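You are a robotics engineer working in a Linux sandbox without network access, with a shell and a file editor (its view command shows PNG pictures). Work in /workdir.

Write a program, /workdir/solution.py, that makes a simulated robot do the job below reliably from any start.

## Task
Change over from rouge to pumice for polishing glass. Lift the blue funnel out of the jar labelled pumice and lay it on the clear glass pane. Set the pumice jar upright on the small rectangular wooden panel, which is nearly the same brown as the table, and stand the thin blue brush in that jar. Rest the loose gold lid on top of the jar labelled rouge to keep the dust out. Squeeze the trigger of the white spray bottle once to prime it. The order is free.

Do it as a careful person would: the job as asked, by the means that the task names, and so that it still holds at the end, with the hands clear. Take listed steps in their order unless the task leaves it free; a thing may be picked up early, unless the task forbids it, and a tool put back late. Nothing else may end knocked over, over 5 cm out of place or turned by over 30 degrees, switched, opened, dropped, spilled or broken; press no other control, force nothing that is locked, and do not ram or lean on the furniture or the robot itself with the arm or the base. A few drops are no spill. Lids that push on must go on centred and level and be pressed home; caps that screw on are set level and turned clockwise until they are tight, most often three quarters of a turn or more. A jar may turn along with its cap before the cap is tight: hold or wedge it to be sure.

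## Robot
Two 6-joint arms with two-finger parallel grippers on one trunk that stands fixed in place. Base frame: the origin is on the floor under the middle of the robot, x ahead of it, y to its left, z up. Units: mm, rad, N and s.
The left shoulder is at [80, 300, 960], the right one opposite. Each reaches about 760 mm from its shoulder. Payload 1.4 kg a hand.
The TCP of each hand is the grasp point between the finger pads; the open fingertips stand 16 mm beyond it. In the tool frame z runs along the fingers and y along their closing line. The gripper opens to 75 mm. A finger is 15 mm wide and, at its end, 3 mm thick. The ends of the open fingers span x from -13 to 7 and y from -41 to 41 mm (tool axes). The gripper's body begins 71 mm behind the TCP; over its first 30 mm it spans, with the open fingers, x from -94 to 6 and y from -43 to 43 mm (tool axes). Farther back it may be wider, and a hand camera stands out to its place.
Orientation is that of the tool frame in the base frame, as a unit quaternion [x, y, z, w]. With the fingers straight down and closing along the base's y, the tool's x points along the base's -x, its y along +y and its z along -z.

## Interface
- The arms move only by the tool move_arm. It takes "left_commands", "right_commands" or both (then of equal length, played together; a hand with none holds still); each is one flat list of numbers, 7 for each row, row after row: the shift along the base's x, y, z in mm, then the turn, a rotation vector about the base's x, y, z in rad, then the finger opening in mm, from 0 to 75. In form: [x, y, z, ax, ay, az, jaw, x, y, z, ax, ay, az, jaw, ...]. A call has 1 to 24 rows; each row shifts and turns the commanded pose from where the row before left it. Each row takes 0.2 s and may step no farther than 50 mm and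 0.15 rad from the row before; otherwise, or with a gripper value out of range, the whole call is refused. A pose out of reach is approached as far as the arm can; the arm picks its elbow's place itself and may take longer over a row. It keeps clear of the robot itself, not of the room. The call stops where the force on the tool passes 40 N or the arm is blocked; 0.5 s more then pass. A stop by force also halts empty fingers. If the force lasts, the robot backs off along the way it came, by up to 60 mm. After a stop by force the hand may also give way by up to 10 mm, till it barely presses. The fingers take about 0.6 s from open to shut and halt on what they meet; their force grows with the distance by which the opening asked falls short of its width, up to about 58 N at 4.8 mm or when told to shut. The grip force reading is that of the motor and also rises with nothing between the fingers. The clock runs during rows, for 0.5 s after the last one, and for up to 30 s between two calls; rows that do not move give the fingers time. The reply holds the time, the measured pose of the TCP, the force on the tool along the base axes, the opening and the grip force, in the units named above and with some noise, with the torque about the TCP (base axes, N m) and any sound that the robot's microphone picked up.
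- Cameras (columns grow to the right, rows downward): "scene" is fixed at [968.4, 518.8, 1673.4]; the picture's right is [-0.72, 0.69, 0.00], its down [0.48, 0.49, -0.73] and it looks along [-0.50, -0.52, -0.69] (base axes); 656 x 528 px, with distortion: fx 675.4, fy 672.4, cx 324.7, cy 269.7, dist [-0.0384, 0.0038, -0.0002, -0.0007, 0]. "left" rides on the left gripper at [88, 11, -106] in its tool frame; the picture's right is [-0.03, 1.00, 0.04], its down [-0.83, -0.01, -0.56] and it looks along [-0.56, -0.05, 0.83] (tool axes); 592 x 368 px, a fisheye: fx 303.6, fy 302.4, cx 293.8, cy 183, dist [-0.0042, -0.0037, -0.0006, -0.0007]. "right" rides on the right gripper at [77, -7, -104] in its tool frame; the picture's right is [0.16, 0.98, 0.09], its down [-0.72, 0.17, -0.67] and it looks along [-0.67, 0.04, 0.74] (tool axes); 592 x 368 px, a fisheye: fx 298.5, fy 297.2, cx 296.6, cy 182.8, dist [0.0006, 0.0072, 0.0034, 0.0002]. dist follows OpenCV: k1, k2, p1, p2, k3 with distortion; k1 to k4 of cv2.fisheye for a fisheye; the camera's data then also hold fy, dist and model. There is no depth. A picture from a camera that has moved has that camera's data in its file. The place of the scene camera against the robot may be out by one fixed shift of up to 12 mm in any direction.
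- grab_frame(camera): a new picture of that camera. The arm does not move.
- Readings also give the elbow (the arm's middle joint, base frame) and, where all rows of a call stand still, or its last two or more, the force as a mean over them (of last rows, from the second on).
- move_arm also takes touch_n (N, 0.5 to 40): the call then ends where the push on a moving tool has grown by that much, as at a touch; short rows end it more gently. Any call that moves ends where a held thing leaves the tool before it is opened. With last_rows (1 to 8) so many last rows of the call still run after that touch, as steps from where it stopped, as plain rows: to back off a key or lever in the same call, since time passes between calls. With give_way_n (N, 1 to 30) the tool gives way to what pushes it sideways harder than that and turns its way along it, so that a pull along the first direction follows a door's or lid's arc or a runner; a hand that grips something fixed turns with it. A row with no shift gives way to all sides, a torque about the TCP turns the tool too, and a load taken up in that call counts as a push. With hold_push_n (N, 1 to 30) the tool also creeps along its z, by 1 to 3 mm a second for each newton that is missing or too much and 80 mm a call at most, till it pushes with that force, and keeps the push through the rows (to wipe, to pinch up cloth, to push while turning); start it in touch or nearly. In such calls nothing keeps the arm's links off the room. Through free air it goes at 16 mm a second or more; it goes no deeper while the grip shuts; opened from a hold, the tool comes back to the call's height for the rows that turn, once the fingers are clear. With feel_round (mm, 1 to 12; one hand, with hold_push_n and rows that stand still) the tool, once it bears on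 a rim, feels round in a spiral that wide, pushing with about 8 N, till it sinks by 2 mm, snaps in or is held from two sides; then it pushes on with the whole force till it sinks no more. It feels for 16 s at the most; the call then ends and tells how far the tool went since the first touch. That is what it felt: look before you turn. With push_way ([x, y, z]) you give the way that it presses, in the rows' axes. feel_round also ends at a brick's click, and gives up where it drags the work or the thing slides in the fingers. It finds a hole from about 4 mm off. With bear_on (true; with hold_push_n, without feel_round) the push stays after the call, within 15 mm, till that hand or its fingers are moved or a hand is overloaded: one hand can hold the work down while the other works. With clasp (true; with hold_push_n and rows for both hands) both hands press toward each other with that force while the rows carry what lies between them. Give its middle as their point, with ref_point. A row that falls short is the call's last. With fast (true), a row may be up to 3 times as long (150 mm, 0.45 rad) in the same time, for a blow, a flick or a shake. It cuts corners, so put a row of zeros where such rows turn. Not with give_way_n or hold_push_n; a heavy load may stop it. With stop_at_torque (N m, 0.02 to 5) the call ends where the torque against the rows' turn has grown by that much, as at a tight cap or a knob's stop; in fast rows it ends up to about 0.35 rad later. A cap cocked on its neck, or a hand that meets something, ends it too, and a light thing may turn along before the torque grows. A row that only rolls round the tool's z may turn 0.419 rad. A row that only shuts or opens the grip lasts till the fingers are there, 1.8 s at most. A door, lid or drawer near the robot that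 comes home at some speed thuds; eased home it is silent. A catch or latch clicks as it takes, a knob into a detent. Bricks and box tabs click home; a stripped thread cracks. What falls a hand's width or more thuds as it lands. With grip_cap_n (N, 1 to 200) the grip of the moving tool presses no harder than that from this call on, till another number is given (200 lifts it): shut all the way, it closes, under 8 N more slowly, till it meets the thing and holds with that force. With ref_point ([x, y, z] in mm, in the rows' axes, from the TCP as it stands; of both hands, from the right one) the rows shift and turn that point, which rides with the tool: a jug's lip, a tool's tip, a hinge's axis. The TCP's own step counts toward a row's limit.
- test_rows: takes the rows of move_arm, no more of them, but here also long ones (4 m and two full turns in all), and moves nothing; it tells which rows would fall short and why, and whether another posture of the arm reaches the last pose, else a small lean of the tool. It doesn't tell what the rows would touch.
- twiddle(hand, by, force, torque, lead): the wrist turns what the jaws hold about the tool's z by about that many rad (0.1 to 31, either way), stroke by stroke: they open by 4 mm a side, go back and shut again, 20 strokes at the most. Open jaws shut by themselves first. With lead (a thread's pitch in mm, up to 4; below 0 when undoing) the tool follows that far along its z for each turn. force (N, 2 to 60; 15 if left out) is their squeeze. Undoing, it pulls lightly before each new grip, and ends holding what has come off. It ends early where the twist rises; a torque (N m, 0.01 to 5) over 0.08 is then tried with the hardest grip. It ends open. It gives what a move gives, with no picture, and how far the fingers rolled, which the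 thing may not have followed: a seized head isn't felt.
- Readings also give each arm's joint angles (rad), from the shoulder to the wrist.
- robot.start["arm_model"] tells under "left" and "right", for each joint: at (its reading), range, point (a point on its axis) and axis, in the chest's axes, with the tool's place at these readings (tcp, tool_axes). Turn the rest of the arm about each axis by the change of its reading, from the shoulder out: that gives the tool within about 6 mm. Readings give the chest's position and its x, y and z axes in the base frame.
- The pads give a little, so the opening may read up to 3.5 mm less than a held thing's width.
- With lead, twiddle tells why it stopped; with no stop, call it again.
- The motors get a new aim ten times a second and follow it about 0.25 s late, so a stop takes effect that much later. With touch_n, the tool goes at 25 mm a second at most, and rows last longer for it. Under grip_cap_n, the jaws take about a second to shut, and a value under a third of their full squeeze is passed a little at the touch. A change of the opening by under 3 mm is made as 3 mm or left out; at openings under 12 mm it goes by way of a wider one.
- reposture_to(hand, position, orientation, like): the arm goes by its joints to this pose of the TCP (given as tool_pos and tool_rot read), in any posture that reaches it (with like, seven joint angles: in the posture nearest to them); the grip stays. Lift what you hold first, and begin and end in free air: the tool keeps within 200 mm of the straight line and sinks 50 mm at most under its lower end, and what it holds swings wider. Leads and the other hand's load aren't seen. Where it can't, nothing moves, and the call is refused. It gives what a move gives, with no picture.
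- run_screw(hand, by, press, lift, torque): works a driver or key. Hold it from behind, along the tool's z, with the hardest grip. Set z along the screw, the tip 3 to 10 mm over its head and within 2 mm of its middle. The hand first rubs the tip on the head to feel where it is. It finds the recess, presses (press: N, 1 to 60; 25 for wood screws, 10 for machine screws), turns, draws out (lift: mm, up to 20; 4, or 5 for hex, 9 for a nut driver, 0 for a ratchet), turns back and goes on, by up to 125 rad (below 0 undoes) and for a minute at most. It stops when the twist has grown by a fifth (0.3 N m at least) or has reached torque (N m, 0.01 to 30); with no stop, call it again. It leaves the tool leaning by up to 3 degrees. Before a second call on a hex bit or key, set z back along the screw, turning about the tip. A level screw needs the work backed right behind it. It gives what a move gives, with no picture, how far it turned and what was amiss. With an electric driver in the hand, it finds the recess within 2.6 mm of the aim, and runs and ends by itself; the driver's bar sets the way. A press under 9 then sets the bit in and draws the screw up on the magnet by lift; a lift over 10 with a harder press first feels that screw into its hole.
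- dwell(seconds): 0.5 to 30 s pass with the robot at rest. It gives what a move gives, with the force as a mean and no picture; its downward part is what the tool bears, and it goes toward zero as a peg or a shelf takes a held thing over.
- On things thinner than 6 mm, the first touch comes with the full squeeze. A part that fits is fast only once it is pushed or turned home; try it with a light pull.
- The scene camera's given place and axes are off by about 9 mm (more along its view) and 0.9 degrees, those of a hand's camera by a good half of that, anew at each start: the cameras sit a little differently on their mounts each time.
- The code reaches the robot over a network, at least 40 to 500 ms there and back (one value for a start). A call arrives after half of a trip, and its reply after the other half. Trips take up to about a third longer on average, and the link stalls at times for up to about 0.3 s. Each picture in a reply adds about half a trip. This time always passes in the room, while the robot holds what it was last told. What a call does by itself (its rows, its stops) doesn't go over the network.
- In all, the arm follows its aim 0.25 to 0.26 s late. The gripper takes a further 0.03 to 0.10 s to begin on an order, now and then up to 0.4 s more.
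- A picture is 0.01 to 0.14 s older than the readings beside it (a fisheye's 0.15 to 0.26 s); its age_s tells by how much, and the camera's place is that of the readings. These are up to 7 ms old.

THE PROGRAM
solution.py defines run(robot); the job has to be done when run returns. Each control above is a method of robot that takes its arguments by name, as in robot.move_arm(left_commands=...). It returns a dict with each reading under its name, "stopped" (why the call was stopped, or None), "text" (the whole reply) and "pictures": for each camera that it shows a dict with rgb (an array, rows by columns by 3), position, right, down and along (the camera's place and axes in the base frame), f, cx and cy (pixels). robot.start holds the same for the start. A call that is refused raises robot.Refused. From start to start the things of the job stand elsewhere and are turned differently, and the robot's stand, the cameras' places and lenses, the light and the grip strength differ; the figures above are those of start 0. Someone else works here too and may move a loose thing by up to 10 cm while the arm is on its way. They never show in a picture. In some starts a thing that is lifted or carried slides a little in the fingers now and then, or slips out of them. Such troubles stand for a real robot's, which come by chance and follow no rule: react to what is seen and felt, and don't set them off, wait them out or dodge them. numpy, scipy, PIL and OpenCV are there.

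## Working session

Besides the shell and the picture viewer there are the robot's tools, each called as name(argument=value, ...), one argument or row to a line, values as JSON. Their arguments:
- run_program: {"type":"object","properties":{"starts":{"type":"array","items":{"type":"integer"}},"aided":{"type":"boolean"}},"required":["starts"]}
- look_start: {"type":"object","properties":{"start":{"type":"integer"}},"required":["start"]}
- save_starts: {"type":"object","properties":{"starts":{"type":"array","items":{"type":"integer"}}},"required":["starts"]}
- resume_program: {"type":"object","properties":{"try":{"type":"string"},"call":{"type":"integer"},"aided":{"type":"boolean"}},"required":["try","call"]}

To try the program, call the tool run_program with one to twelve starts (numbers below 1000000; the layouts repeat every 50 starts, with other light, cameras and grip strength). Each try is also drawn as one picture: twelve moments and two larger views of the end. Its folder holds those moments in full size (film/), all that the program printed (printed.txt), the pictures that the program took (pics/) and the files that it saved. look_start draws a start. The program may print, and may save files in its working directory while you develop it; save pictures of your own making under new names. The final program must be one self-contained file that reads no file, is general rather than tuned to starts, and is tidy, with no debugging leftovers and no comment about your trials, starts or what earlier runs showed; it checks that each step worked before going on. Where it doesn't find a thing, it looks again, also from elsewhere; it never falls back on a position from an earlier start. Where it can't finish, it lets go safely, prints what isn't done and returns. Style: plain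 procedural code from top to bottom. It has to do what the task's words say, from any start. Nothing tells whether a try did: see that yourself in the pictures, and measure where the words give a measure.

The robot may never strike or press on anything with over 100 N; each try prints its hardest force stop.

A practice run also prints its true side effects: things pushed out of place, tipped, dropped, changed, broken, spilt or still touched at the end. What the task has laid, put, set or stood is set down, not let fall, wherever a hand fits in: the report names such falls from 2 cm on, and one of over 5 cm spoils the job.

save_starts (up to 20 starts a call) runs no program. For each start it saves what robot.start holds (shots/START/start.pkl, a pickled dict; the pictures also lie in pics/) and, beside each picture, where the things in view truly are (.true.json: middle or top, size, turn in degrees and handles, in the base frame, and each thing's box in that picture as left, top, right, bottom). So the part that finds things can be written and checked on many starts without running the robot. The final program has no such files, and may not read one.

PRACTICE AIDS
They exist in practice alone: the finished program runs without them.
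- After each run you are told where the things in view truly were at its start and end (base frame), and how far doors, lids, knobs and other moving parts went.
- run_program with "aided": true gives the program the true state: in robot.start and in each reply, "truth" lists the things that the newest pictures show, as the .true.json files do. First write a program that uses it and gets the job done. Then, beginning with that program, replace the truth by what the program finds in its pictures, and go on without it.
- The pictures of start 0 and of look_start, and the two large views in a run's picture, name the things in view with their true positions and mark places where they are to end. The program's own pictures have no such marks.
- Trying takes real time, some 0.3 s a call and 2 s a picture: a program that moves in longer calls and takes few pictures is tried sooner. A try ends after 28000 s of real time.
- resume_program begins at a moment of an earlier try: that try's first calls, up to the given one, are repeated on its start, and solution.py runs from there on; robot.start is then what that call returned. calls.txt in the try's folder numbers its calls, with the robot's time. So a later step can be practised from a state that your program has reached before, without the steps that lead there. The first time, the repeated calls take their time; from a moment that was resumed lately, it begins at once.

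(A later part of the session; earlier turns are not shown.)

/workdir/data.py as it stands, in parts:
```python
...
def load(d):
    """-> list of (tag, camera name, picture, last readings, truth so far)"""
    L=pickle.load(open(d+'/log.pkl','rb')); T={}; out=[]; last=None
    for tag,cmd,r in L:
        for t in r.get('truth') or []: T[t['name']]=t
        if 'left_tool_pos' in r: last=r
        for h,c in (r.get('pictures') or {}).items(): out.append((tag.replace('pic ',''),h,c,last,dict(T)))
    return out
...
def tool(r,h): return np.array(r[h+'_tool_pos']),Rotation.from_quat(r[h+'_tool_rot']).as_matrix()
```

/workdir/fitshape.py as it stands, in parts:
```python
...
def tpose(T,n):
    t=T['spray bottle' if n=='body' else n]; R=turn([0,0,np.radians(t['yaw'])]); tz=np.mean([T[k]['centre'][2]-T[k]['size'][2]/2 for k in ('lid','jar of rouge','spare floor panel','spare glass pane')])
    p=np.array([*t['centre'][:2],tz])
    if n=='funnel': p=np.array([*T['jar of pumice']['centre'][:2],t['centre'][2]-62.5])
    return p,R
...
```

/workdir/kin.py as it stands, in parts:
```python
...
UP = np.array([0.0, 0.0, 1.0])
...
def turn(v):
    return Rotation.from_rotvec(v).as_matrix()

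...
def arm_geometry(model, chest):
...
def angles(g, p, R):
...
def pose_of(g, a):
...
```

```bash
cd /workdir && cat ex_common.py ex3.py fitfinger.py mont.py
```

```text
import pickle, time
LOG=[]
S={}
def rec(tag,r):
    LOG.append((tag,{h:(S[h]['p'].copy(),S[h]['R'].copy()) for h in ('left','right')},r)); 
    if r.get('truth'):
        tr=r['truth']
        for t in (tr['things'] if isinstance(tr,dict) else tr): S['T'][t['name']]=t
    return r
def meas(r,h):
    return np.array(r[h+'_tool_pos']), Rotation.from_quat(r[h+'_tool_rot']).as_matrix()
def init(robot):
    st=robot.start; S['T']={}
    for h in ('left','right'):
        p,R=meas(st,h)
        S[h]=dict(g=arm_geometry(st['arm_model'][h],np.array(st['chest position'])),p=p,R=R,jaw=75.0)
    rec('start',st)
def go(robot,h,p=None,R=None,jaw=None,joint=False,step=40,still=0,tag='',**kw):
    s=S[h]; p=s['p'] if p is None else np.array(p,float); R=s['R'] if R is None else R
    if jaw is not None: s['jaw']=jaw
    rv=Rotation.from_matrix(R@s['R'].T).as_rotvec()
    n=max(1,int(np.ceil(max(np.linalg.norm(p-s['p'])/step,np.linalg.norm(rv)/0.12))))
    if joint:
        a0=angles(s['g'],s['p'],s['R'])[0];a1=angles(s['g'],p,R)[0]; n=int(n*1.3)+1
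        P=[pose_of(s['g'],a0+(a1-a0)*(i+1)/n) for i in range(n)]
    else: P=[(s['p']+(p-s['p'])*(i+1)/n,turn(rv*(i+1)/n)@s['R']) for i in range(n)]
    P+=[P[-1]]*still
    rows=[]
    for q,Q in P:
        rows.append([*(q-s['p']),*Rotation.from_matrix(Q@s['R'].T).as_rotvec(),s['jaw']]); s['p'],s['R']=q,Q
    for i in range(0,len(rows),24):
        r=rec(tag,robot.move_arm(**{h+'_commands':[float(x) for row in rows[i:i+24] for x in row]},**kw))
        if r['stopped']: break
    mp,mR=meas(r,h)
    if S.get('verbose'): print(tag,h,'t',r['clock'],'cmd',s['p'].round(1),'err',(mp-s['p']).round(1),np.degrees(Rotation.from_matrix(mR@s['R'].T).as_rotvec()).round(1),'F',r[h+'_contact_force'],'gap',r[h+'_finger_gap'],r[h+'_grip_force'],r['stopped'],list(r.get('pictures',{}) or {}))
    return r
def cam_pose(target,heading,pitch,dist,roll=0,ray=(-0.3,0,0.95)):
    R=tool_axes(heading,pitch,roll)
    return np.array(target)-R@(np.array([83,0,-105])+unit(ray)*dist),R
def save():
    pickle.dump(LOG,open('log.pkl','wb'))
SOLIDS = {
 'funnel': [(0,0,60,0,22),(0,0,46,22,38),(0,0,33,38,54),(0,0,22,54,70),(0,0,10,70,126)],
 'jar of pumice': [(0,0,28,0,80)], 'jar of rouge': [(0,0,28,0,85)], 'lid': [(0,0,24,0,15)],
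 'spray bottle': [(27,0,30,0,135),(-27,0,30,0,135),(12,0,28,0,170),(-12,0,28,0,170),(0,0,19,0,240),(25,0,14,228,270),(0,0,14,240,270),(-25,0,14,240,270),(-45,0,12,203,270)]}
def obstacles():
    out=[]
    for n,L in SOLIDS.items():
        t=S['T'][n]; c=S['T']['jar of pumice' if n=='funnel' else n]['centre']; a=np.radians(t['yaw'])
        for x,y,r,z0,z1 in L: out.append([c[0]+x*np.cos(a),c[1]+x*np.sin(a),r,z0+t['foot_top_z'][0],z1+t['foot_top_z'][0]])
    return np.array(out)
def balls(g,a,jaw=75):
    p,R=pose_of(g,a); j=jaw/2
    B=[[x,s*(j+y),z,r] for s in(-1,1) for x,y,z,r in((-3,2,8,9),(-6,4,-10,13),(-12,7,-32,18),(-12,12,-58,20),(-45,10,-62,20),(-78,8,-68,18))]
    B+=[[-44,0,-90,48],[-44,0,-125,34],[-44,0,-165,36],[85,0,-108,24],[55,0,-112,14],[25,0,-116,14]]
    B=np.array(B,float); B[:,:3]=B[:,:3]@R.T+p
    ahead=np.array([np.cos(a[0]),np.sin(a[0]),0]); t=np.cumsum(a[1:4]); d=np.outer(np.sin(t),ahead)+np.outer(np.cos(t),UP)
    w=p+R@g['wrist']; j4=w-74*d[2]; top=-np.cos(t[2])*ahead+np.sin(t[2])*UP
    return np.r_[B,[[*(w+top*62),42]],[[*(j4-d[1]*k),42] for k in(0,60,120,180,250)]]
def room(g,a,O):
    B=balls(g,a)[:,None]
    dr=np.maximum(np.hypot(B[...,0]-O[:,0],B[...,1]-O[:,1])-O[:,2],0); dz=np.maximum(np.maximum(O[:,3]-B[...,2],B[...,2]-O[:,4]),0)
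    return min((np.hypot(dr,dz)-B[...,3]).min(),(B[...,2]-B[...,3]).min()-S['T']['lid']['foot_top_z'][0]+5)
def travel(robot,h,a1,jaw,tag):
    g=S[h]['g']; O=obstacles(); a0=angles(g,S[h]['p'],S[h]['R'])[0]
    home=lambda y:np.array([y,-0.3,1.2,1.65,0,0])
    best=None
    for via in ([],[home(a1[0])*.5+a1*.5],[home(a0[0])*.5+a0*.5,home(a1[0])*.5+a1*.5],[home(a0[0]),home(a1[0])]):
        W=[a0]+via+[a1]; c=min(room(g,u+(v-u)*t,O) for u,v in zip(W,W[1:]) for t in np.linspace(0,1,15))
        if c>17: break
    else: print('no path',tag); return False
    for a in W[1:]: go(robot,h,*pose_of(g,a),joint=True,jaw=jaw,tag=tag,still=1)
    return True
def run(robot):
    init(robot); T=S['T']
    def pic(c,tag=''): rec('pic '+tag,robot.grab_frame(camera=c))
    def view(h,tag,c,pitch,d,hd=None,jaw=75,up=0,spread=1.):
        g=S[h]['g']; O=obstacles(); best=None
        if hd is None: hd=np.arctan2(c[1]-g['base'][1],c[0]-g['base'][0])
        for dh in np.arange(-4,5)*.2*spread:
            for dp in np.arange(-2,6)*.12:
                R=tool_axes(hd+dh,pitch+dp); a,sl=angles(g,np.array(c)-R[:,2]*d+UP*up,R)
                if sl<5 or (a<g['low']+.05).any() or (a>g['high']-.05).any() or room(g,a,O)<20: continue
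                s=abs(dh)+abs(dp)
                if best is None or s<best[0]: best=s,a
        if best is None: print('no pose',tag); return
        if travel(robot,h,best[1],jaw,tag): pic(h,tag)
    try:
        tz=T['lid']['foot_top_z'][0]
        at=lambda n,z:[*T[n]['centre'][:2],tz+z]
        for h,sg in (('left',1),('right',-1)):
            go(robot,h,[S[h]['p'][0],S[h]['p'][1],max(1010,S[h]['p'][2])],tag='up')
            travel(robot,h,np.array([-0.1*sg,0.1,1.15,1.72,0,0]),75,'s0'); pic(h,'s0')
            travel(robot,h,np.array([-0.55*sg,-0.1,1.1,1.72,0,0]),30,'s1'); pic(h,'s1')
            travel(robot,h,np.array([0.1*sg,-0.3,1.2,1.72,0,0]),75,'s2'); pic(h,'s2')
        pic('scene')
        h='right'
        view(h,'lid1',at('lid',10),0.3,130)
        view(h,'lid2',at('lid',10),0.3,50)
        view(h,'rouge1',at('jar of rouge',80),0.35,110)
        view(h,'rouge2',at('jar of rouge',80),0.35,8,up=36,jaw=46)
        hd=np.radians(T['spray bottle']['yaw']+90)
        view(h,'bottle0',at('spray bottle',200),0.9,170,hd)
        view(h,'bottle1',at('spray bottle',218),1.5,100,hd,spread=0)
        view(h,'bottle2',at('spray bottle',218),1.57,55,hd,spread=0)
        pic('left','other')
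        travel(robot,h,np.array([0.5,-0.2,1.2,1.5,0,0]),75,'park')
        h='left'
        view(h,'funnel1',at('jar of pumice',130),0.7,130)
        view(h,'funnel2',at('jar of pumice',132),1.25,45)
        view(h,'rougeL',at('jar of rouge',50),0.7,80)
        view(h,'panel',at('spare floor panel',10),0.5,150)
        pic('right','other')
        y=T['art brush']['yaw']; hd=np.radians((y+90)%180-90)
        view(h,'brush1',at('art brush',5),0,120,hd,jaw=40,spread=0)
        view(h,'brush2',at('art brush',5),0,45,hd,jaw=40,spread=0)
        pic('scene')
    finally:
        save()
from vis0 import *
from mont import mont
np.set_printoptions(precision=1,suppress=True,linewidth=170)
Z=[16,12,0,-14,-32,-50]
th0=np.array([2.3,3.2,5.5,8,14,20.5, -4,-9,-14,-19,-28,-45, 6,6,0.]) # thickness, back x, front x tip/base, extra gap
CN={}
def finger(th,gap):
    fx=np.interp(Z,[-50,16],[th[13],th[12]])
    rings=[[(f,t,z),(b,t,z),(b,0,z),(f,0,z)] for t,b,f,z in zip(th[:6],th[6:12],fx,Z)][::-1]
    rings.append([np.mean(rings[-1],0)]*4)
    E=loft(rings,'grey',counts=CN,spacing=3); E[:,1]+=gap/2+th[14]
    M=E.copy(); M[:,[1,4,7,10]]*=-1
    return np.r_[E,M]
cams={}
for d in sorted(glob.glob('runs/004*'))+['runs/002_start0']:
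    for tag,h,c,r,T in load(d):
        if h!='scene' and tag in('s0','s1','s2','lid1','brush1','brush2','rouge1','pic'):
            p,R=tool(r,h); c=dict(c); A=R.T@cam_axes(c); c.update(position=R.T@(c['position']-p),right=A[:,0],down=A[:,1],along=A[:,2]); channels(c)
            cams.setdefault((d,h),[]).append((c,r[h+'_finger_gap']))
K=list(cams); X=np.zeros((len(K),6)); th=th0.copy(); I=np.eye(3); O=np.zeros(3)
for k,key in enumerate(K):   # coarse
    best=-1
    for dx in range(-12,13,3):
      for dy in range(-12,13,3):
        for dz in range(-12,13,3):
            c,gap=cams[key][0]; cc=moved(c,np.array([dx,dy,dz,0,0,0.])); 
            if best<0: E=finger(th,gap)
            i,u,n,st,l=outline(cc,E,O,I); o,w=snap(c,u,n,st,4); s=(w*l).sum()/l.sum()
            if s>best: best=s;X[k,:3]=dx,dy,dz
for it,reach in enumerate([8,8,6,6,4,4,3,3,3,3,3,3]):
    n_=len(th)+6*len(K); pr=1/np.r_[[3]*6,[10]*6,3,5,1,np.tile([4,4,4,.007,.007,.007],len(K))]**2
    if it<2: pr[:len(th)]*=1e4
    A=np.diag(pr); b=-pr*np.r_[th-th0,X.ravel()]; rs=[]
    for k,key in enumerate(K):
        for c,gap in cams[key]:
            E=finger(th,gap); cc=moved(c,X[k]); i,u,n,st,l=outline(cc,E,O,I); o,w=snap(c,u,n,st,reach)
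            J=np.zeros((len(u),n_))
            if k==0 and c is cams[key][0][0]: dE=[(finger(th+.01*e,gap)-E)[:,:3] for e in np.eye(len(th))]
            for j in range(len(th)): J[:,j]=((project(cc,E[i,:3]+dE[j][i])-u)*n).sum(1)/.01
            for j in range(6): J[:,len(th)+6*k+j]=((project(moved(c,X[k]+1e-4*np.eye(6)[j]),E[i,:3])-u)*n).sum(1)/1e-4
            w=w/(1+(o/(reach/5))**2)*.3; A+=J.T@(J*w[:,None]); b+=J.T@(o*w); rs+=list(np.abs(o))
    d=np.linalg.solve(A,b); th+=d[:len(th)]; X+=d[len(th):].reshape(-1,6)
    print(it,np.median(rs).round(2),th)
for k,key in enumerate(K): print(key,X[k,:3],np.degrees(X[k,3:]))
print(X[:,:3].std(0),X[:,:3].mean(0),np.degrees(X[:,3:].std(0)),np.degrees(X[:,3:].mean(0)),np.sqrt(np.diag(np.linalg.inv(A)))[:21])
pickle.dump(dict(zip(K,X)),open('mounts.pkl','wb'))
ims=[]
for k in (0,2,5,7):
    c,gap=cams[K[k]][0]; im=cv2.resize(c['rgb'][...,::-1],None,fx=2,fy=2); i,u,n,st,l=outline(moved(c,X[k]),finger(th,gap),O,I); draw(im,u,n,2); ims.append(im[220:,130:1050])
mont(ims,'v/a.png',2)
import sys,cv2,numpy as np
def mont(fs,out,cols=2,sc=1.0):
    ims=[cv2.imread(f) if isinstance(f,str) else f for f in fs]
    ims=[cv2.resize(i,None,fx=sc,fy=sc,interpolation=cv2.INTER_CUBIC if sc>1 else cv2.INTER_AREA) for i in ims]
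    h=max(i.shape[0] for i in ims);w=max(i.shape[1] for i in ims)
    rows=(len(ims)+cols-1)//cols
    M=np.zeros((rows*h,cols*w,3),np.uint8)
    for k,i in enumerate(ims):
        if isinstance(fs[k],str): cv2.putText(i,fs[k][-34:],(3,12),0,0.4,(0,255,255),1)
        M[k//cols*h:k//cols*h+i.shape[0],k%cols*w:k%cols*w+i.shape[1]]=i
    cv2.imwrite(out,M)
if __name__=='__main__':
    mont(sys.argv[4:],sys.argv[1],int(sys.argv[2]),float(sys.argv[3]))
```

```bash
cd /workdir && export OMP_NUM_THREADS=1 && python3 - <<'E'
s=open('fitshape.py').read()
s=s.replace("R=turn([0,0,np.radians(t['yaw'])]); tz","R=turn([0,0,np.radians(t['yaw']+(180 if n in('body','spray bottle') else 0))]); tz")
open('fitshape.py','w').write(s)
E
rm shape.pkl; time python3 fitshape.py
```

```text
0 0.6437480161138116
1 0.6255295184498891
2 0.6038721440564043
3 0.6178578765256167
4 0.5649884225535543
5 0.5705037957914986
6 0.5727548015794384
7 0.5739699615421898
funnel [ 57.7   5.7   8.2  72.7   5.9 124.2]
lid [23.6 14. ]
jar of rouge [21.6 62.6  2.2  1.6 28.1]
spare floor panel [64.6 42.4  8.8]
spare glass pane [76.2 56.4  4.3  4.2]
art brush [-112.3    2.3    3.3    4.1    5.     4.2   52.1]
spray bottle [ 15.8 207.4 224.   38.5 200.4  42.6  45.3 219.8  38.9  31.1  39.5   6.2  43.  250.5  55.9 264.5   7.2 -33.8 224.1 -17.  235.  236.7 246.  268.4 -22.6 265.1 -31.4 258.5 -39.8 229.6  11.1]
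body [53.9 29.6 54.4 32.4 54.5 31.9 49.1 28.3 38.  22.4 24.4 20.7 14.2 14.5 13.8]
[('rt1', 'left', 'funnel2', np.float64(0.24)), ('t13', 'left', 'funnel2', np.float64(0.32)), ('rt3', 'left', 'funnel2', np.float64(0.3)), ('rt5', 'right', 'bottle1', np.float64(0.27)), ('rt9', 'left', 'funnel2', np.float64(0.32))]
real	1m39.537s
user	1m37.120s
sys	0m2.084s
```

View /workdir/v/a.png

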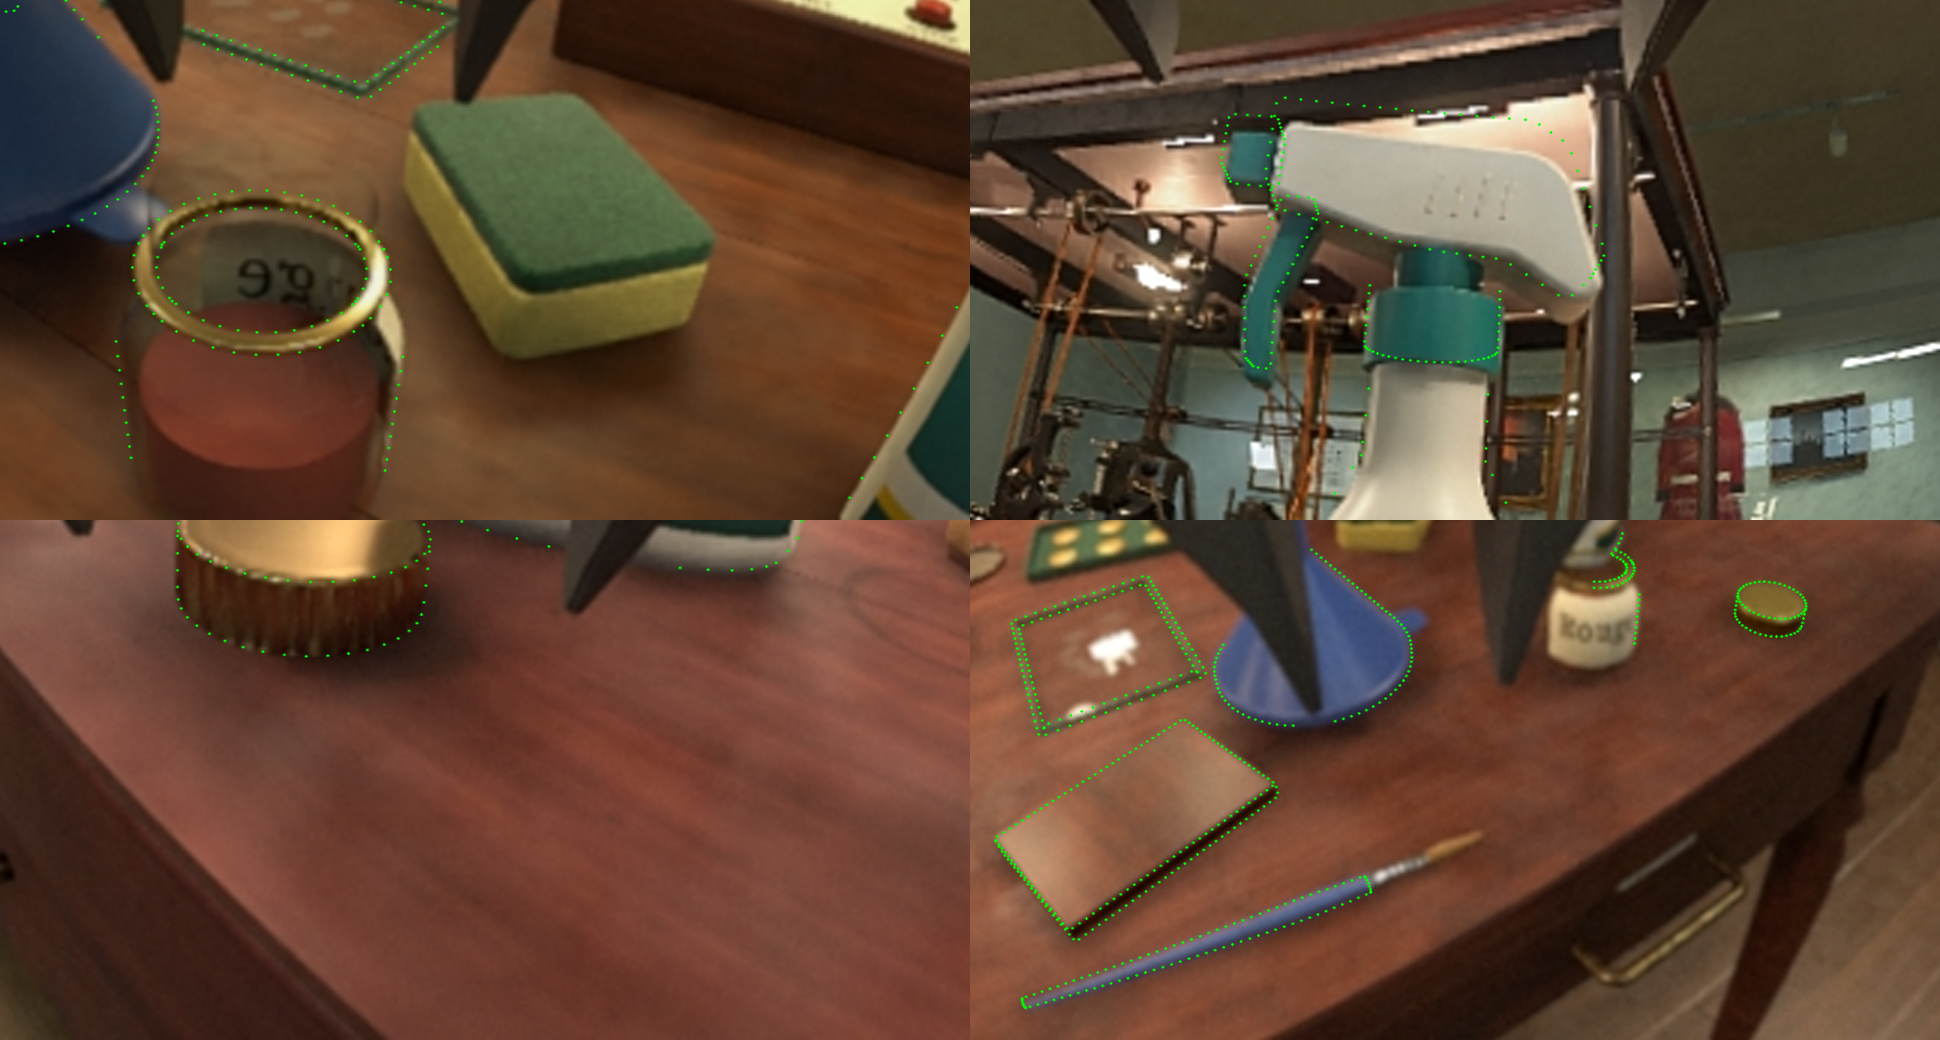

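View /workdir/start0/pics/000_scene.png

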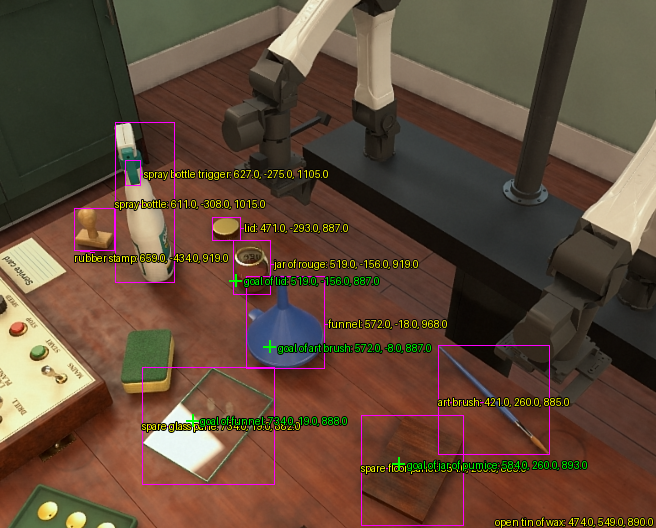

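```bash
cd /workdir && export OMP_NUM_THREADS=1 && cat > armerr.py <<'E'
from data import *
np.set_printoptions(precision=1,suppress=True,linewidth=190)
V=pickle.load(open('poses.pkl','rb'))
G={}
for d in set(v['d'] for v in V):
    st=pickle.load(open(d+'/log.pkl','rb'))[0][2]
    for h in('left','right'): G[d,h]=arm_geometry(st['arm_model'][h],np.array(st['chest position']))
pickle.dump(G,open('geoms.pkl','wb'))
for v in V:
    if not (v['d'].endswith('t2') or v['d'].endswith('t4')): continue
    h=v['h'];g=G[v['d'],h]; p,R=tool(v['r'],h); a=angles(g,p,R)[0]
    q=np.array(v['r'][h+'_joint angles'])[[0,1,3,4,5,6]]
    x=v['x']; dp=x[:3]+np.cross(x[3:],p-v['c']['position'])
    C=np.linalg.inv(v['A']); s=np.sqrt(np.diag(C))
    print(v['d'][-2:],h[0],v['tag'].ljust(8),np.degrees(a).round(),'dTCP',dp,'rot',np.degrees(turn([0,0,-a[0]])@x[3:]),'s',s[:3].max().round(1),np.degrees(s[3:].max()).round(1),round(v['score'],2))
E
python3 armerr.py
```

```text
t2 l s0       [-5.  5. 67. 98. -0. -0.] dTCP [ 1.8  3.2 -3.2] rot [0.7 5.3 1.3] s 2.9 0.3 0.7
t2 l s1       [-31.  -5.  63.  99.   0.  -0.] dTCP [ 5.6 13.4 -9.9] rot [0.1 5.2 1.3] s 3.8 0.3 0.7
t2 l s2       [  5. -17.  68.  99.  -0.   0.] dTCP [  2.5  -1.9 -10. ] rot [0.2 5.2 1. ] s 3.3 0.3 0.68
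t2 r s0       [ 5.  5. 66. 98.  0. -0.] dTCP [ 2.9 -1.  -5.4] rot [-1.1  2.6  0.4] s 3.8 0.6 0.61
t2 r s1       [31. -5. 63. 99.  0. -0.] dTCP [ 3.8 -3.8 -7.2] rot [-1.8  2.9 -0.1] s 2.3 0.3 0.6
t2 r s2       [ -5. -17.  68.  98.  -0.   0.] dTCP [ 0.9  3.2 -8.8] rot [-1.1  2.7  0.1] s 2.5 0.3 0.56
t2 r lid1     [16. 17. 64. 82. -0.  0.] dTCP [ 2.9 -4.5 -5.2] rot [-1.2  3.   0.4] s 2.4 0.4 0.58
t2 r lid2     [16. 23. 73. 66. -0.  0.] dTCP [ 2.2 -4.3 -4.7] rot [-1.5  2.8  0.6] s 1.6 0.5 0.63
t2 r rouge1   [27. 31. 40. 75. -0.  0.] dTCP [ 4.2 -4.2 -8.4] rot [-1.7  3.2 -0.2] s 0.6 0.1 0.63
t2 r rouge2   [27. 47. 25. 74. -0. -0.] dTCP [  3.6  -4.7 -10.3] rot [-1.6  3.1  0. ] s 0.5 0.1 0.53
t2 r bottle0  [ 26.  15.  38.  85. -31.  30.] dTCP [ 3.2 -0.2 -8.5] rot [-1.5  3.2  0. ] s 1.9 0.4 0.68
t2 r bottle1  [ 28.  -4. 109.  -9. -45.   4.] dTCP [ 7.8  0.1 -9.7] rot [-0.3  3.9 -0.9] s 4.3 1.2 0.57
t2 r bottle2  [ 24.   3. 108. -20. -41.   0.] dTCP [  7.3   2.5 -10.7] rot [-0.3  3.8 -0.7] s 2.6 0.9 0.54
t2 l other    [  5. -17.  68.  99.  -0.   0.] dTCP [ 2.4 -2.  -9.6] rot [0.2 5.2 1. ] s 3.4 0.3 0.64
t2 l funnel1  [-22.  26.  36.  78.   0.  -0.] dTCP [  3.7   7.5 -16. ] rot [-0.   5.6  1.3] s 0.8 0.1 0.67
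t2 l funnel2  [-22.  12.  97.  -1.   0.   0.] dTCP [  9.2   5.7 -24.7] rot [-0.8  5.6  1.2] s 0.5 0.1 0.46
t2 l rougeL   [-35.  37.  48.  56.  -0.   0.] dTCP [  4.6  11.6 -16.5] rot [-0.   5.8  1.5] s 0.5 0.2 0.48
t2 l panel    [-2. 34. 44. 66. -0.  0.] dTCP [ -1.4  -0.1 -13.6] rot [0.  5.6 0.9] s 0.9 0.2 0.74
t2 r other    [ 28. -11.  70.  85.  -0.  -0.] dTCP [ 4.2 -3.1 -9.1] rot [-1.7  3.  -0.4] s 1.8 0.2 0.6
t2 l brush1   [  8.  28.  53.  97. -13.  84.] dTCP [-0.9 -2.8 -4.5] rot [1.2 5.4 0.7] s 1.4 0.3 0.75
t2 l brush2   [-2. 29. 66. 84. -0. 74.] dTCP [-1.2  2.3 -2.1] rot [0.5 5.5 0.9] s 1.4 0.5 0.67
t4 l s0       [-6.  5. 66. 99.  0.  0.] dTCP [ 0.4 -2.   3.7] rot [ 0.9 -3.3 -0.2] s 2.3 0.2 0.7
t4 l s1       [-31.  -5.  63.  99.  -0.   0.] dTCP [-0.5 -8.2  6.1] rot [ 1.1 -3.  -0.3] s 2.4 0.2 0.6
t4 l s2       [  5. -17.  68.  98.   1.  -1.] dTCP [-1.6 -0.9  8.7] rot [ 0.9 -3.2 -0.3] s 2.8 0.2 0.64
t4 r s0       [ 6.  5. 66. 99.  0. -0.] dTCP [ 2.  -0.2  2. ] rot [-1.6 -2.2 -1.8] s 1.7 0.3 0.61
t4 r s1       [31. -6. 64. 99.  1. -0.] dTCP [1.5 4.6 3.3] rot [-1.3 -2.4 -2. ] s 1.8 0.3 0.59
t4 r s2       [ -6. -17.  68.  98.   0.   0.] dTCP [ 1.9 -1.7  3.2] rot [-0.6 -2.4 -2.1] s 1.9 0.2 0.6
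t4 r lid1     [13. 15. 63. 85.  0. -0.] dTCP [0.7 1.7 4.2] rot [-1.5 -2.2 -2.1] s 1.0 0.2 0.67
t4 r lid2     [13. 20. 73. 69.  0. -0.] dTCP [0.7 2.3 3.5] rot [-1.4 -2.2 -2. ] s 0.6 0.2 0.66
t4 r rouge1   [28. 16. 54. 84.  0.  0.] dTCP [-0.   6.1  3.9] rot [-1.3 -2.3 -1.9] s 0.8 0.1 0.63
t4 r rouge2   [28. 33. 41. 86.  0.  0.] dTCP [-0.7  7.4  2.7] rot [-1.6 -2.2 -1.7] s 0.6 0.1 0.62
t4 r bottle0  [ 29.  21.  33.  86. -46.  39.] dTCP [-1.   2.   9.3] rot [-0.6 -3.7 -0.6] s 6.9 1.4 0.66
t4 r bottle1  [ 34.  29.  55.  43. -83.  37.] dTCP [-7.6  2.1  9.7] rot [-2.3 -3.1 -0.2] s 7.7 1.7 0.43
t4 r bottle2  [ 29.  29.  72.  -8. -80.   1.] dTCP [-10.5   4.1   7.4] rot [-0.7 -4.4 -1.6] s 3.9 1.2 0.41
t4 l other    [  5. -17.  68.  98.   1.  -1.] dTCP [-1.6 -1.   9. ] rot [ 1.  -3.2 -0.3] s 2.8 0.2 0.55
t4 l funnel1  [-23.  20.  48.  66.  -0.  -0.] dTCP [-3.9 -3.5  8.2] rot [ 1.2 -2.8  0.3] s 1.2 0.2 0.55
t4 l funnel2  [-23.  15.  90.   4.  -0.  -0.] dTCP [-9.9 -1.4 10.9] rot [ 1.3 -3.   1.1] s 3.8 0.4 0.51
t4 l rougeL   [-44.  25.  61.  54.   0.  -0.] dTCP [-3.8 -8.5  6.6] rot [ 1.5 -2.6  0. ] s 0.9 0.2 0.52
t4 l panel    [-5. 37. 42. 59.  0. -0.] dTCP [-3.  -2.5  8.2] rot [ 0.9 -2.8 -0.3] s 1.0 0.2 0.72
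t4 r other    [ 28. -11.  69.  85.  -0.  -0.] dTCP [0.8 4.3 5.7] rot [-0.6 -2.4 -2.3] s 1.5 0.2 0.62
t4 l brush1   [-17.  39.  30.  98.   5. -20.] dTCP [ 0.3 -2.7  2.4] rot [ 0.9 -2.9 -0.3] s 1.0 0.2 0.67
t4 l brush2   [-16.  51.  26.  96.   2. -19.] dTCP [-0.4 -4.1  4.6] rot [ 0.   0.1 -0.5] s 2.1 0.5 0.67
```

```bash
cd /workdir && export OMP_NUM_THREADS=1 && cat > armerr2.py <<'E'
from data import *
from scipy.optimize import minimize
np.set_printoptions(precision=2,suppress=True,linewidth=190)
V=pickle.load(open('poses.pkl','rb')); G=pickle.load(open('geoms.pkl','rb'))
def skew(v): return np.cross(np.eye(3),v)
def jac(g,a,c):
    p,R=pose_of(g,a); l=R.T@(c-p); J=[]
    for e in np.eye(6):
        q,Q=pose_of(g,a+1e-5*e); J.append(np.r_[q+Q@l-c,Rotation.from_matrix(Q@R.T).as_rotvec()]/1e-5)
    J=np.array(J).T
    t=np.cumsum(a[1:4]); ahead=np.array([np.cos(a[0]),np.sin(a[0]),0])
    r1=264*np.sin(t[0]); r2=r1+252*np.sin(t[1]); rc=(p+R@[-44,0,-120]-g['base'])@ahead-20
    tq=np.array([(1.2*rc+ 1.0*(r1+r2)/2+1.2*r1/2),(1.2*(rc-r1)+.5*(r2-r1)),1.2*(rc-r2)])/1000
    rot=lambda A,o:np.r_[np.cross(A.T,c-o).T,A]
    Z=np.zeros((3,3))
    links=np.array([ahead*np.sin(k)+UP*np.cos(k) for k in t]).T
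    return dict(**{'j%d'%i:J[:,i:i+1]*np.pi/180 for i in range(6)},**{'sag%d'%i:J[:,i+1:i+2]*tq[i]*np.pi/180 for i in range(3)},
       bshift=np.r_[np.eye(3),Z],brot=rot(np.eye(3),g['base'])*np.pi/180,tshift=np.r_[R,Z],trot=rot(R,p)*np.pi/180,crot=rot(R,c)*np.pi/180,wrot=rot(np.eye(3),p)*np.pi/180,links=np.r_[links,Z])
D={}
for v in V:
    if v['score']<.45 or v['tag'].startswith('bottle') or v['tag']=='brush2' : continue
    if v['d'].endswith('t3') and 'brush' in v['tag']: continue
    h=v['h'];g=G[v['d'],h]; p,R=tool(v['r'],h); a=angles(g,p,R)[0]
    A=v['A']; pr=np.diag(1/np.array([12,12,12,.06,.06,.06])**2); A0=A-pr*.999
    D.setdefault((v['d'],h),[]).append((jac(g,a,v['c']['position']),np.linalg.solve(A0,A@v['x']),np.linalg.inv(A0),v['tag']))
names=list(D[next(iter(D))][0][0]); noise=['j0','j1','j2','j3','j4','j5','tshift']
from scipy.linalg import block_diag
def cov(L,s):
    K=sum(s[i]**2*(lambda F:F@F.T)(np.vstack([l[0][n] for l in L])) for i,n in enumerate(names))
    N=block_diag(*[l[2]*s[-1]**2+sum(s[len(names)+i]**2*l[0][n]@l[0][n].T for i,n in enumerate(noise)) for l in L])
    return K,N
def nll(s):
    t=0
    for L in D.values():
        K,N=cov(L,s); y=np.concatenate([l[1] for l in L]); t+=y@np.linalg.solve(K+N,y)+np.linalg.slogdet(K+N)[1]
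    return t/2
for rnd in range(3):
    r=minimize(nll,np.r_[np.ones(len(names)),np.ones(len(noise))*.2,1],method='L-BFGS-B',options=dict(maxiter=60)); s=np.abs(r.x)
    print(r.fun,dict(zip(names+['n'+n for n in noise]+['meas'],s.round(2).tolist())))
    for k,L in D.items():
        K,N=cov(L,s); y=np.concatenate([l[1] for l in L]); W=np.linalg.inv(K+N); al=W@y; keep=[]
        for i,l in enumerate(L):
            sl=slice(6*i,6*i+6); e=np.linalg.solve(W[sl,sl],al[sl]); m=e@W[sl,sl]@e
            if m>22: print('out',k,l[3],e[:3],np.degrees(e[3:]),m)
            else: keep.append(l)
        if rnd==2: print(k[0][-3:],k[1][0],{n:(s[i]**2*np.vstack([l[0][n] for l in L]).T@al).round(1).tolist() for i,n in enumerate(names) if s[i]>.15})
        D[k]=keep
E
time python3 armerr2.py
```

```text
-1576.2669745180615 {'j0': 0.48, 'j1': 0.06, 'j2': 0.34, 'j3': 2.92, 'j4': 2.06, 'j5': 1.76, 'sag0': 0.4, 'sag1': 0.56, 'sag2': 2.49, 'bshift': 7.11, 'brot': 0.35, 'tshift': 0.93, 'trot': 0.23, 'crot': 0.04, 'wrot': 0.18, 'links': 1.14, 'nj0': 0.13, 'nj1': 0.01, 'nj2': 0.0, 'nj3': 0.0, 'nj4': 0.0, 'nj5': 0.0, 'ntshift': 0.38, 'meas': 0.8}
out ('runs/004_start13', 'left') s0 [-7.94 -1.05  2.64] [ 0.79 -1.12  0.51] 60.86329069610212
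out ('runs/004_start2', 'left') panel [-2.47  0.24  0.76] [-0.06  0.07 -0.41] 26.343382478088937
-1587.980185870547 {'j0': 0.5, 'j1': 0.0, 'j2': 0.3, 'j3': 2.94, 'j4': 2.01, 'j5': 1.69, 'sag0': 0.38, 'sag1': 0.55, 'sag2': 2.13, 'bshift': 7.3, 'brot': 0.33, 'tshift': 1.0, 'trot': 0.2, 'crot': 0.04, 'wrot': 0.21, 'links': 1.14, 'nj0': 0.13, 'nj1': 0.02, 'nj2': 0.0, 'nj3': 0.0, 'nj4': 0.0, 'nj5': 0.0, 'ntshift': 0.31, 'meas': 0.73}
out ('runs/004_start9', 'right') lid1 [-2.4  -0.78  3.45] [-0.09  0.22 -0.39] 22.55615096164497
-1580.2114563748119 {'j0': 0.52, 'j1': 0.02, 'j2': 0.32, 'j3': 2.96, 'j4': 2.03, 'j5': 1.75, 'sag0': 0.39, 'sag1': 0.59, 'sag2': 2.2, 'bshift': 7.28, 'brot': 0.35, 'tshift': 1.1, 'trot': 0.2, 'crot': 0.02, 'wrot': 0.2, 'links': 1.08, 'nj0': 0.13, 'nj1': 0.02, 'nj2': 0.0, 'nj3': 0.0, 'nj4': 0.0, 'nj5': 0.0, 'ntshift': 0.31, 'meas': 0.71}
out ('runs/004_start1', 'left') rougeL [-0.07  0.6   1.65] [0.57 0.38 0.27] 22.282759102825686
rt1 l {'j0': [0.2], 'j2': [0.3], 'j3': [5.4], 'j4': [-1.3], 'j5': [0.5], 'sag0': [0.2], 'sag1': [0.8], 'sag2': [4.2], 'bshift': [26.7, 2.5, -1.2], 'brot': [0.2, -0.1, 0.1], 'tshift': [-0.5, -0.3, -0.6], 'trot': [-0.0, 0.1, 0.0], 'wrot': [0.1, 0.1, 0.1], 'links': [0.1, -0.3, -0.6]}
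rt1 r {'j0': [0.6], 'j2': [0.2], 'j3': [0.8], 'j4': [-3.5], 'j5': [1.3], 'sag0': [0.3], 'sag1': [0.2], 'sag2': [-0.2], 'bshift': [4.9, 4.2, 0.4], 'brot': [-0.1, -0.3, 0.2], 'tshift': [-0.3, -0.6, 0.3], 'trot': [-0.0, 0.1, 0.0], 'wrot': [0.1, -0.2, 0.1], 'links': [-0.2, -0.1, 0.3]}
t13 l {'j0': [0.9], 'j2': [-0.1], 'j3': [2.3], 'j4': [-4.0], 'j5': [-1.8], 'sag0': [0.2], 'sag1': [0.2], 'sag2': [1.3], 'bshift': [9.7, 3.2, -0.3], 'brot': [0.3, -0.2, 0.4], 'tshift': [0.4, 0.7, -0.4], 'trot': [0.1, -0.1, -0.0], 'wrot': [-0.1, 0.0, 0.1], 'links': [0.3, -0.5, -0.4]}
t13 r {'j0': [0.3], 'j2': [0.3], 'j3': [0.7], 'j4': [-1.7], 'j5': [-1.1], 'sag0': [0.1], 'sag1': [0.6], 'sag2': [0.8], 'bshift': [6.0, 1.9, 1.6], 'brot': [-0.1, -0.2, 0.1], 'tshift': [-0.7, 0.6, -0.1], 'trot': [0.1, 0.1, -0.0], 'wrot': [0.1, -0.1, 0.0], 'links': [-0.4, 0.0, -0.1]}
rt2 l {'j0': [-0.2], 'j2': [0.1], 'j3': [4.6], 'j4': [0.8], 'j5': [-1.3], 'sag0': [0.3], 'sag1': [0.2], 'sag2': [2.1], 'bshift': [21.2, 1.9, -2.6], 'brot': [0.2, 0.1, -0.1], 'tshift': [-0.6, -0.9, -0.9], 'trot': [0.0, 0.2, 0.0], 'wrot': [0.1, 0.0, 0.1], 'links': [-0.6, -0.2, -0.8]}
rt2 r {'j0': [-0.1], 'j2': [0.1], 'j3': [3.0], 'j4': [-0.9], 'j5': [-0.7], 'sag0': [0.3], 'sag1': [0.2], 'sag2': [1.8], 'bshift': [14.4, 3.7, -2.5], 'brot': [-0.3, -0.5, -0.0], 'tshift': [-0.8, 0.1, -0.1], 'trot': [0.0, 0.1, -0.0], 'wrot': [0.2, -0.2, 0.0], 'links': [-1.0, -0.2, -0.1]}
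rt3 l {'j0': [0.1], 'j2': [0.1], 'j3': [-1.5], 'j4': [-0.6], 'j5': [2.7], 'sag0': [0.3], 'sag1': [0.5], 'sag2': [1.6], 'bshift': [-1.7, -2.1, -0.4], 'brot': [0.1, -0.4, 0.1], 'tshift': [-0.5, 0.6, -1.2], 'trot': [0.1, 0.0, 0.0], 'wrot': [0.2, 0.1, -0.1], 'links': [-0.4, -1.0, -1.1]}
rt3 r {'j0': [-0.7], 'j2': [0.1], 'j3': [2.3], 'j4': [3.0], 'j5': [0.8], 'sag0': [0.5], 'sag1': [0.3], 'sag2': [2.4], 'bshift': [9.9, 0.3, -2.2], 'brot': [-0.2, -0.5, -0.3], 'tshift': [-1.1, -0.1, -0.0], 'trot': [-0.0, 0.2, 0.0], 'wrot': [-0.2, -0.1, 0.0], 'links': [-1.1, -0.1, 0.0]}
rt4 l {'j0': [0.1], 'j2': [-0.3], 'j3': [-2.5], 'j4': [0.5], 'j5': [0.7], 'sag0': [0.6], 'sag1': [-0.3], 'sag2': [3.0], 'bshift': [-11.4, -3.3, 1.7], 'brot': [0.3, -0.3, 0.0], 'tshift': [-0.7, 0.0, -0.4], 'trot': [-0.0, -0.1, 0.0], 'wrot': [-0.1, -0.2, 0.1], 'links': [-1.5, -0.4, -0.6]}
rt4 r {'j0': [0.3], 'j2': [0.2], 'j3': [-2.2], 'j4': [-2.1], 'j5': [1.8], 'sag0': [0.3], 'sag1': [0.3], 'sag2': [-0.4], 'bshift': [-5.8, 2.7, 3.3], 'brot': [-0.0, -0.4, 0.2], 'tshift': [0.1, -0.1, 0.1], 'trot': [0.0, -0.0, 0.0], 'wrot': [0.1, -0.1, 0.0], 'links': [-0.4, -0.9, 0.1]}
rt5 l {'j0': [-0.3], 'j2': [-0.1], 'j3': [0.7], 'j4': [1.7], 'j5': [-0.1], 'sag0': [0.5], 'sag1': [-0.2], 'sag2': [3.6], 'bshift': [2.0, -2.8, -0.2], 'brot': [0.1, -0.2, -0.1], 'tshift': [-2.0, -0.2, -0.3], 'trot': [0.3, 0.2, 0.0], 'wrot': [0.1, -0.2, 0.1], 'links': [-0.9, -0.8, -0.3]}
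rt5 r {'j0': [-0.2], 'j2': [-0.1], 'j3': [-3.5], 'j4': [0.6], 'j5': [-1.7], 'sag0': [0.2], 'sag1': [-0.0], 'sag2': [-0.8], 'bshift': [-11.1, 2.6, 0.6], 'brot': [-0.2, -0.0, -0.1], 'tshift': [0.2, -0.0, -0.3], 'trot': [0.0, -0.0, -0.0], 'wrot': [0.3, 0.0, 0.1], 'links': [0.5, -1.5, -0.3]}
rt6 l {'j0': [-0.1], 'j2': [0.0], 'j3': [1.9], 'j4': [1.7], 'j5': [2.0], 'sag0': [0.2], 'sag1': [0.2], 'sag2': [1.7], 'bshift': [8.5, -5.9, 0.9], 'brot': [0.4, -0.2, -0.1], 'tshift': [0.1, 0.4, -0.6], 'trot': [0.0, -0.0, 0.0], 'wrot': [0.1, -0.1, 0.0], 'links': [-0.3, -0.2, -0.6]}
rt6 r {'j0': [-0.2], 'j2': [0.2], 'j3': [-2.7], 'j4': [-0.1], 'j5': [1.3], 'sag0': [0.4], 'sag1': [0.4], 'sag2': [1.5], 'bshift': [-8.1, 1.9, 5.5], 'brot': [-0.0, -0.3, -0.1], 'tshift': [0.5, -0.7, 0.6], 'trot': [-0.1, -0.1, 0.0], 'wrot': [-0.0, -0.3, 0.0], 'links': [-0.9, -0.3, 0.5]}
rt9 l {'j0': [0.6], 'j2': [0.2], 'j3': [0.5], 'j4': [-2.0], 'j5': [-3.4], 'sag0': [0.4], 'sag1': [0.5], 'sag2': [0.5], 'bshift': [3.9, 1.8, 0.9], 'brot': [0.6, -0.6, 0.3], 'tshift': [-1.4, 0.0, -0.3], 'trot': [0.2, 0.0, -0.0], 'wrot': [-0.1, -0.4, -0.1], 'links': [-1.1, 0.1, -0.1]}
rt9 r {'j0': [-0.6], 'j2': [0.4], 'j3': [-4.0], 'j4': [3.1], 'j5': [1.9], 'sag0': [0.2], 'sag1': [0.5], 'sag2': [2.7], 'bshift': [-9.5, -3.2, 1.0], 'brot': [0.1, -0.4, -0.2], 'tshift': [-1.1, 0.3, -0.2], 'trot': [-0.0, 0.1, 0.0], 'wrot': [-0.2, -0.3, 0.1], 'links': [0.3, -1.9, -0.1]}
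rt0 l {'j0': [0.5], 'j2': [-0.0], 'j3': [-0.4], 'j4': [-1.9], 'j5': [-0.3], 'sag0': [0.7], 'sag1': [-0.5], 'sag2': [0.5], 'bshift': [-3.0, 0.2, 2.6], 'brot': [0.5, -0.3, 0.2], 'tshift': [0.2, 0.5, -0.7], 'trot': [0.1, -0.0, -0.0], 'wrot': [-0.1, -0.1, 0.1], 'links': [-0.6, 0.6, -0.7]}
rt0 r {'j0': [-0.2], 'j2': [0.0], 'j3': [-4.5], 'j4': [1.3], 'j5': [-2.0], 'sag0': [0.4], 'sag1': [0.4], 'sag2': [-0.9], 'bshift': [-14.6, -1.2, 4.8], 'brot': [-0.3, -0.1, -0.1], 'tshift': [0.4, 0.1, -0.2], 'trot': [-0.0, -0.1, -0.0], 'wrot': [0.1, -0.0, 0.1], 'links': [-0.2, -1.6, -0.2]}
real	0m38.107s
user	0m37.858s
sys	0m0.062s
```

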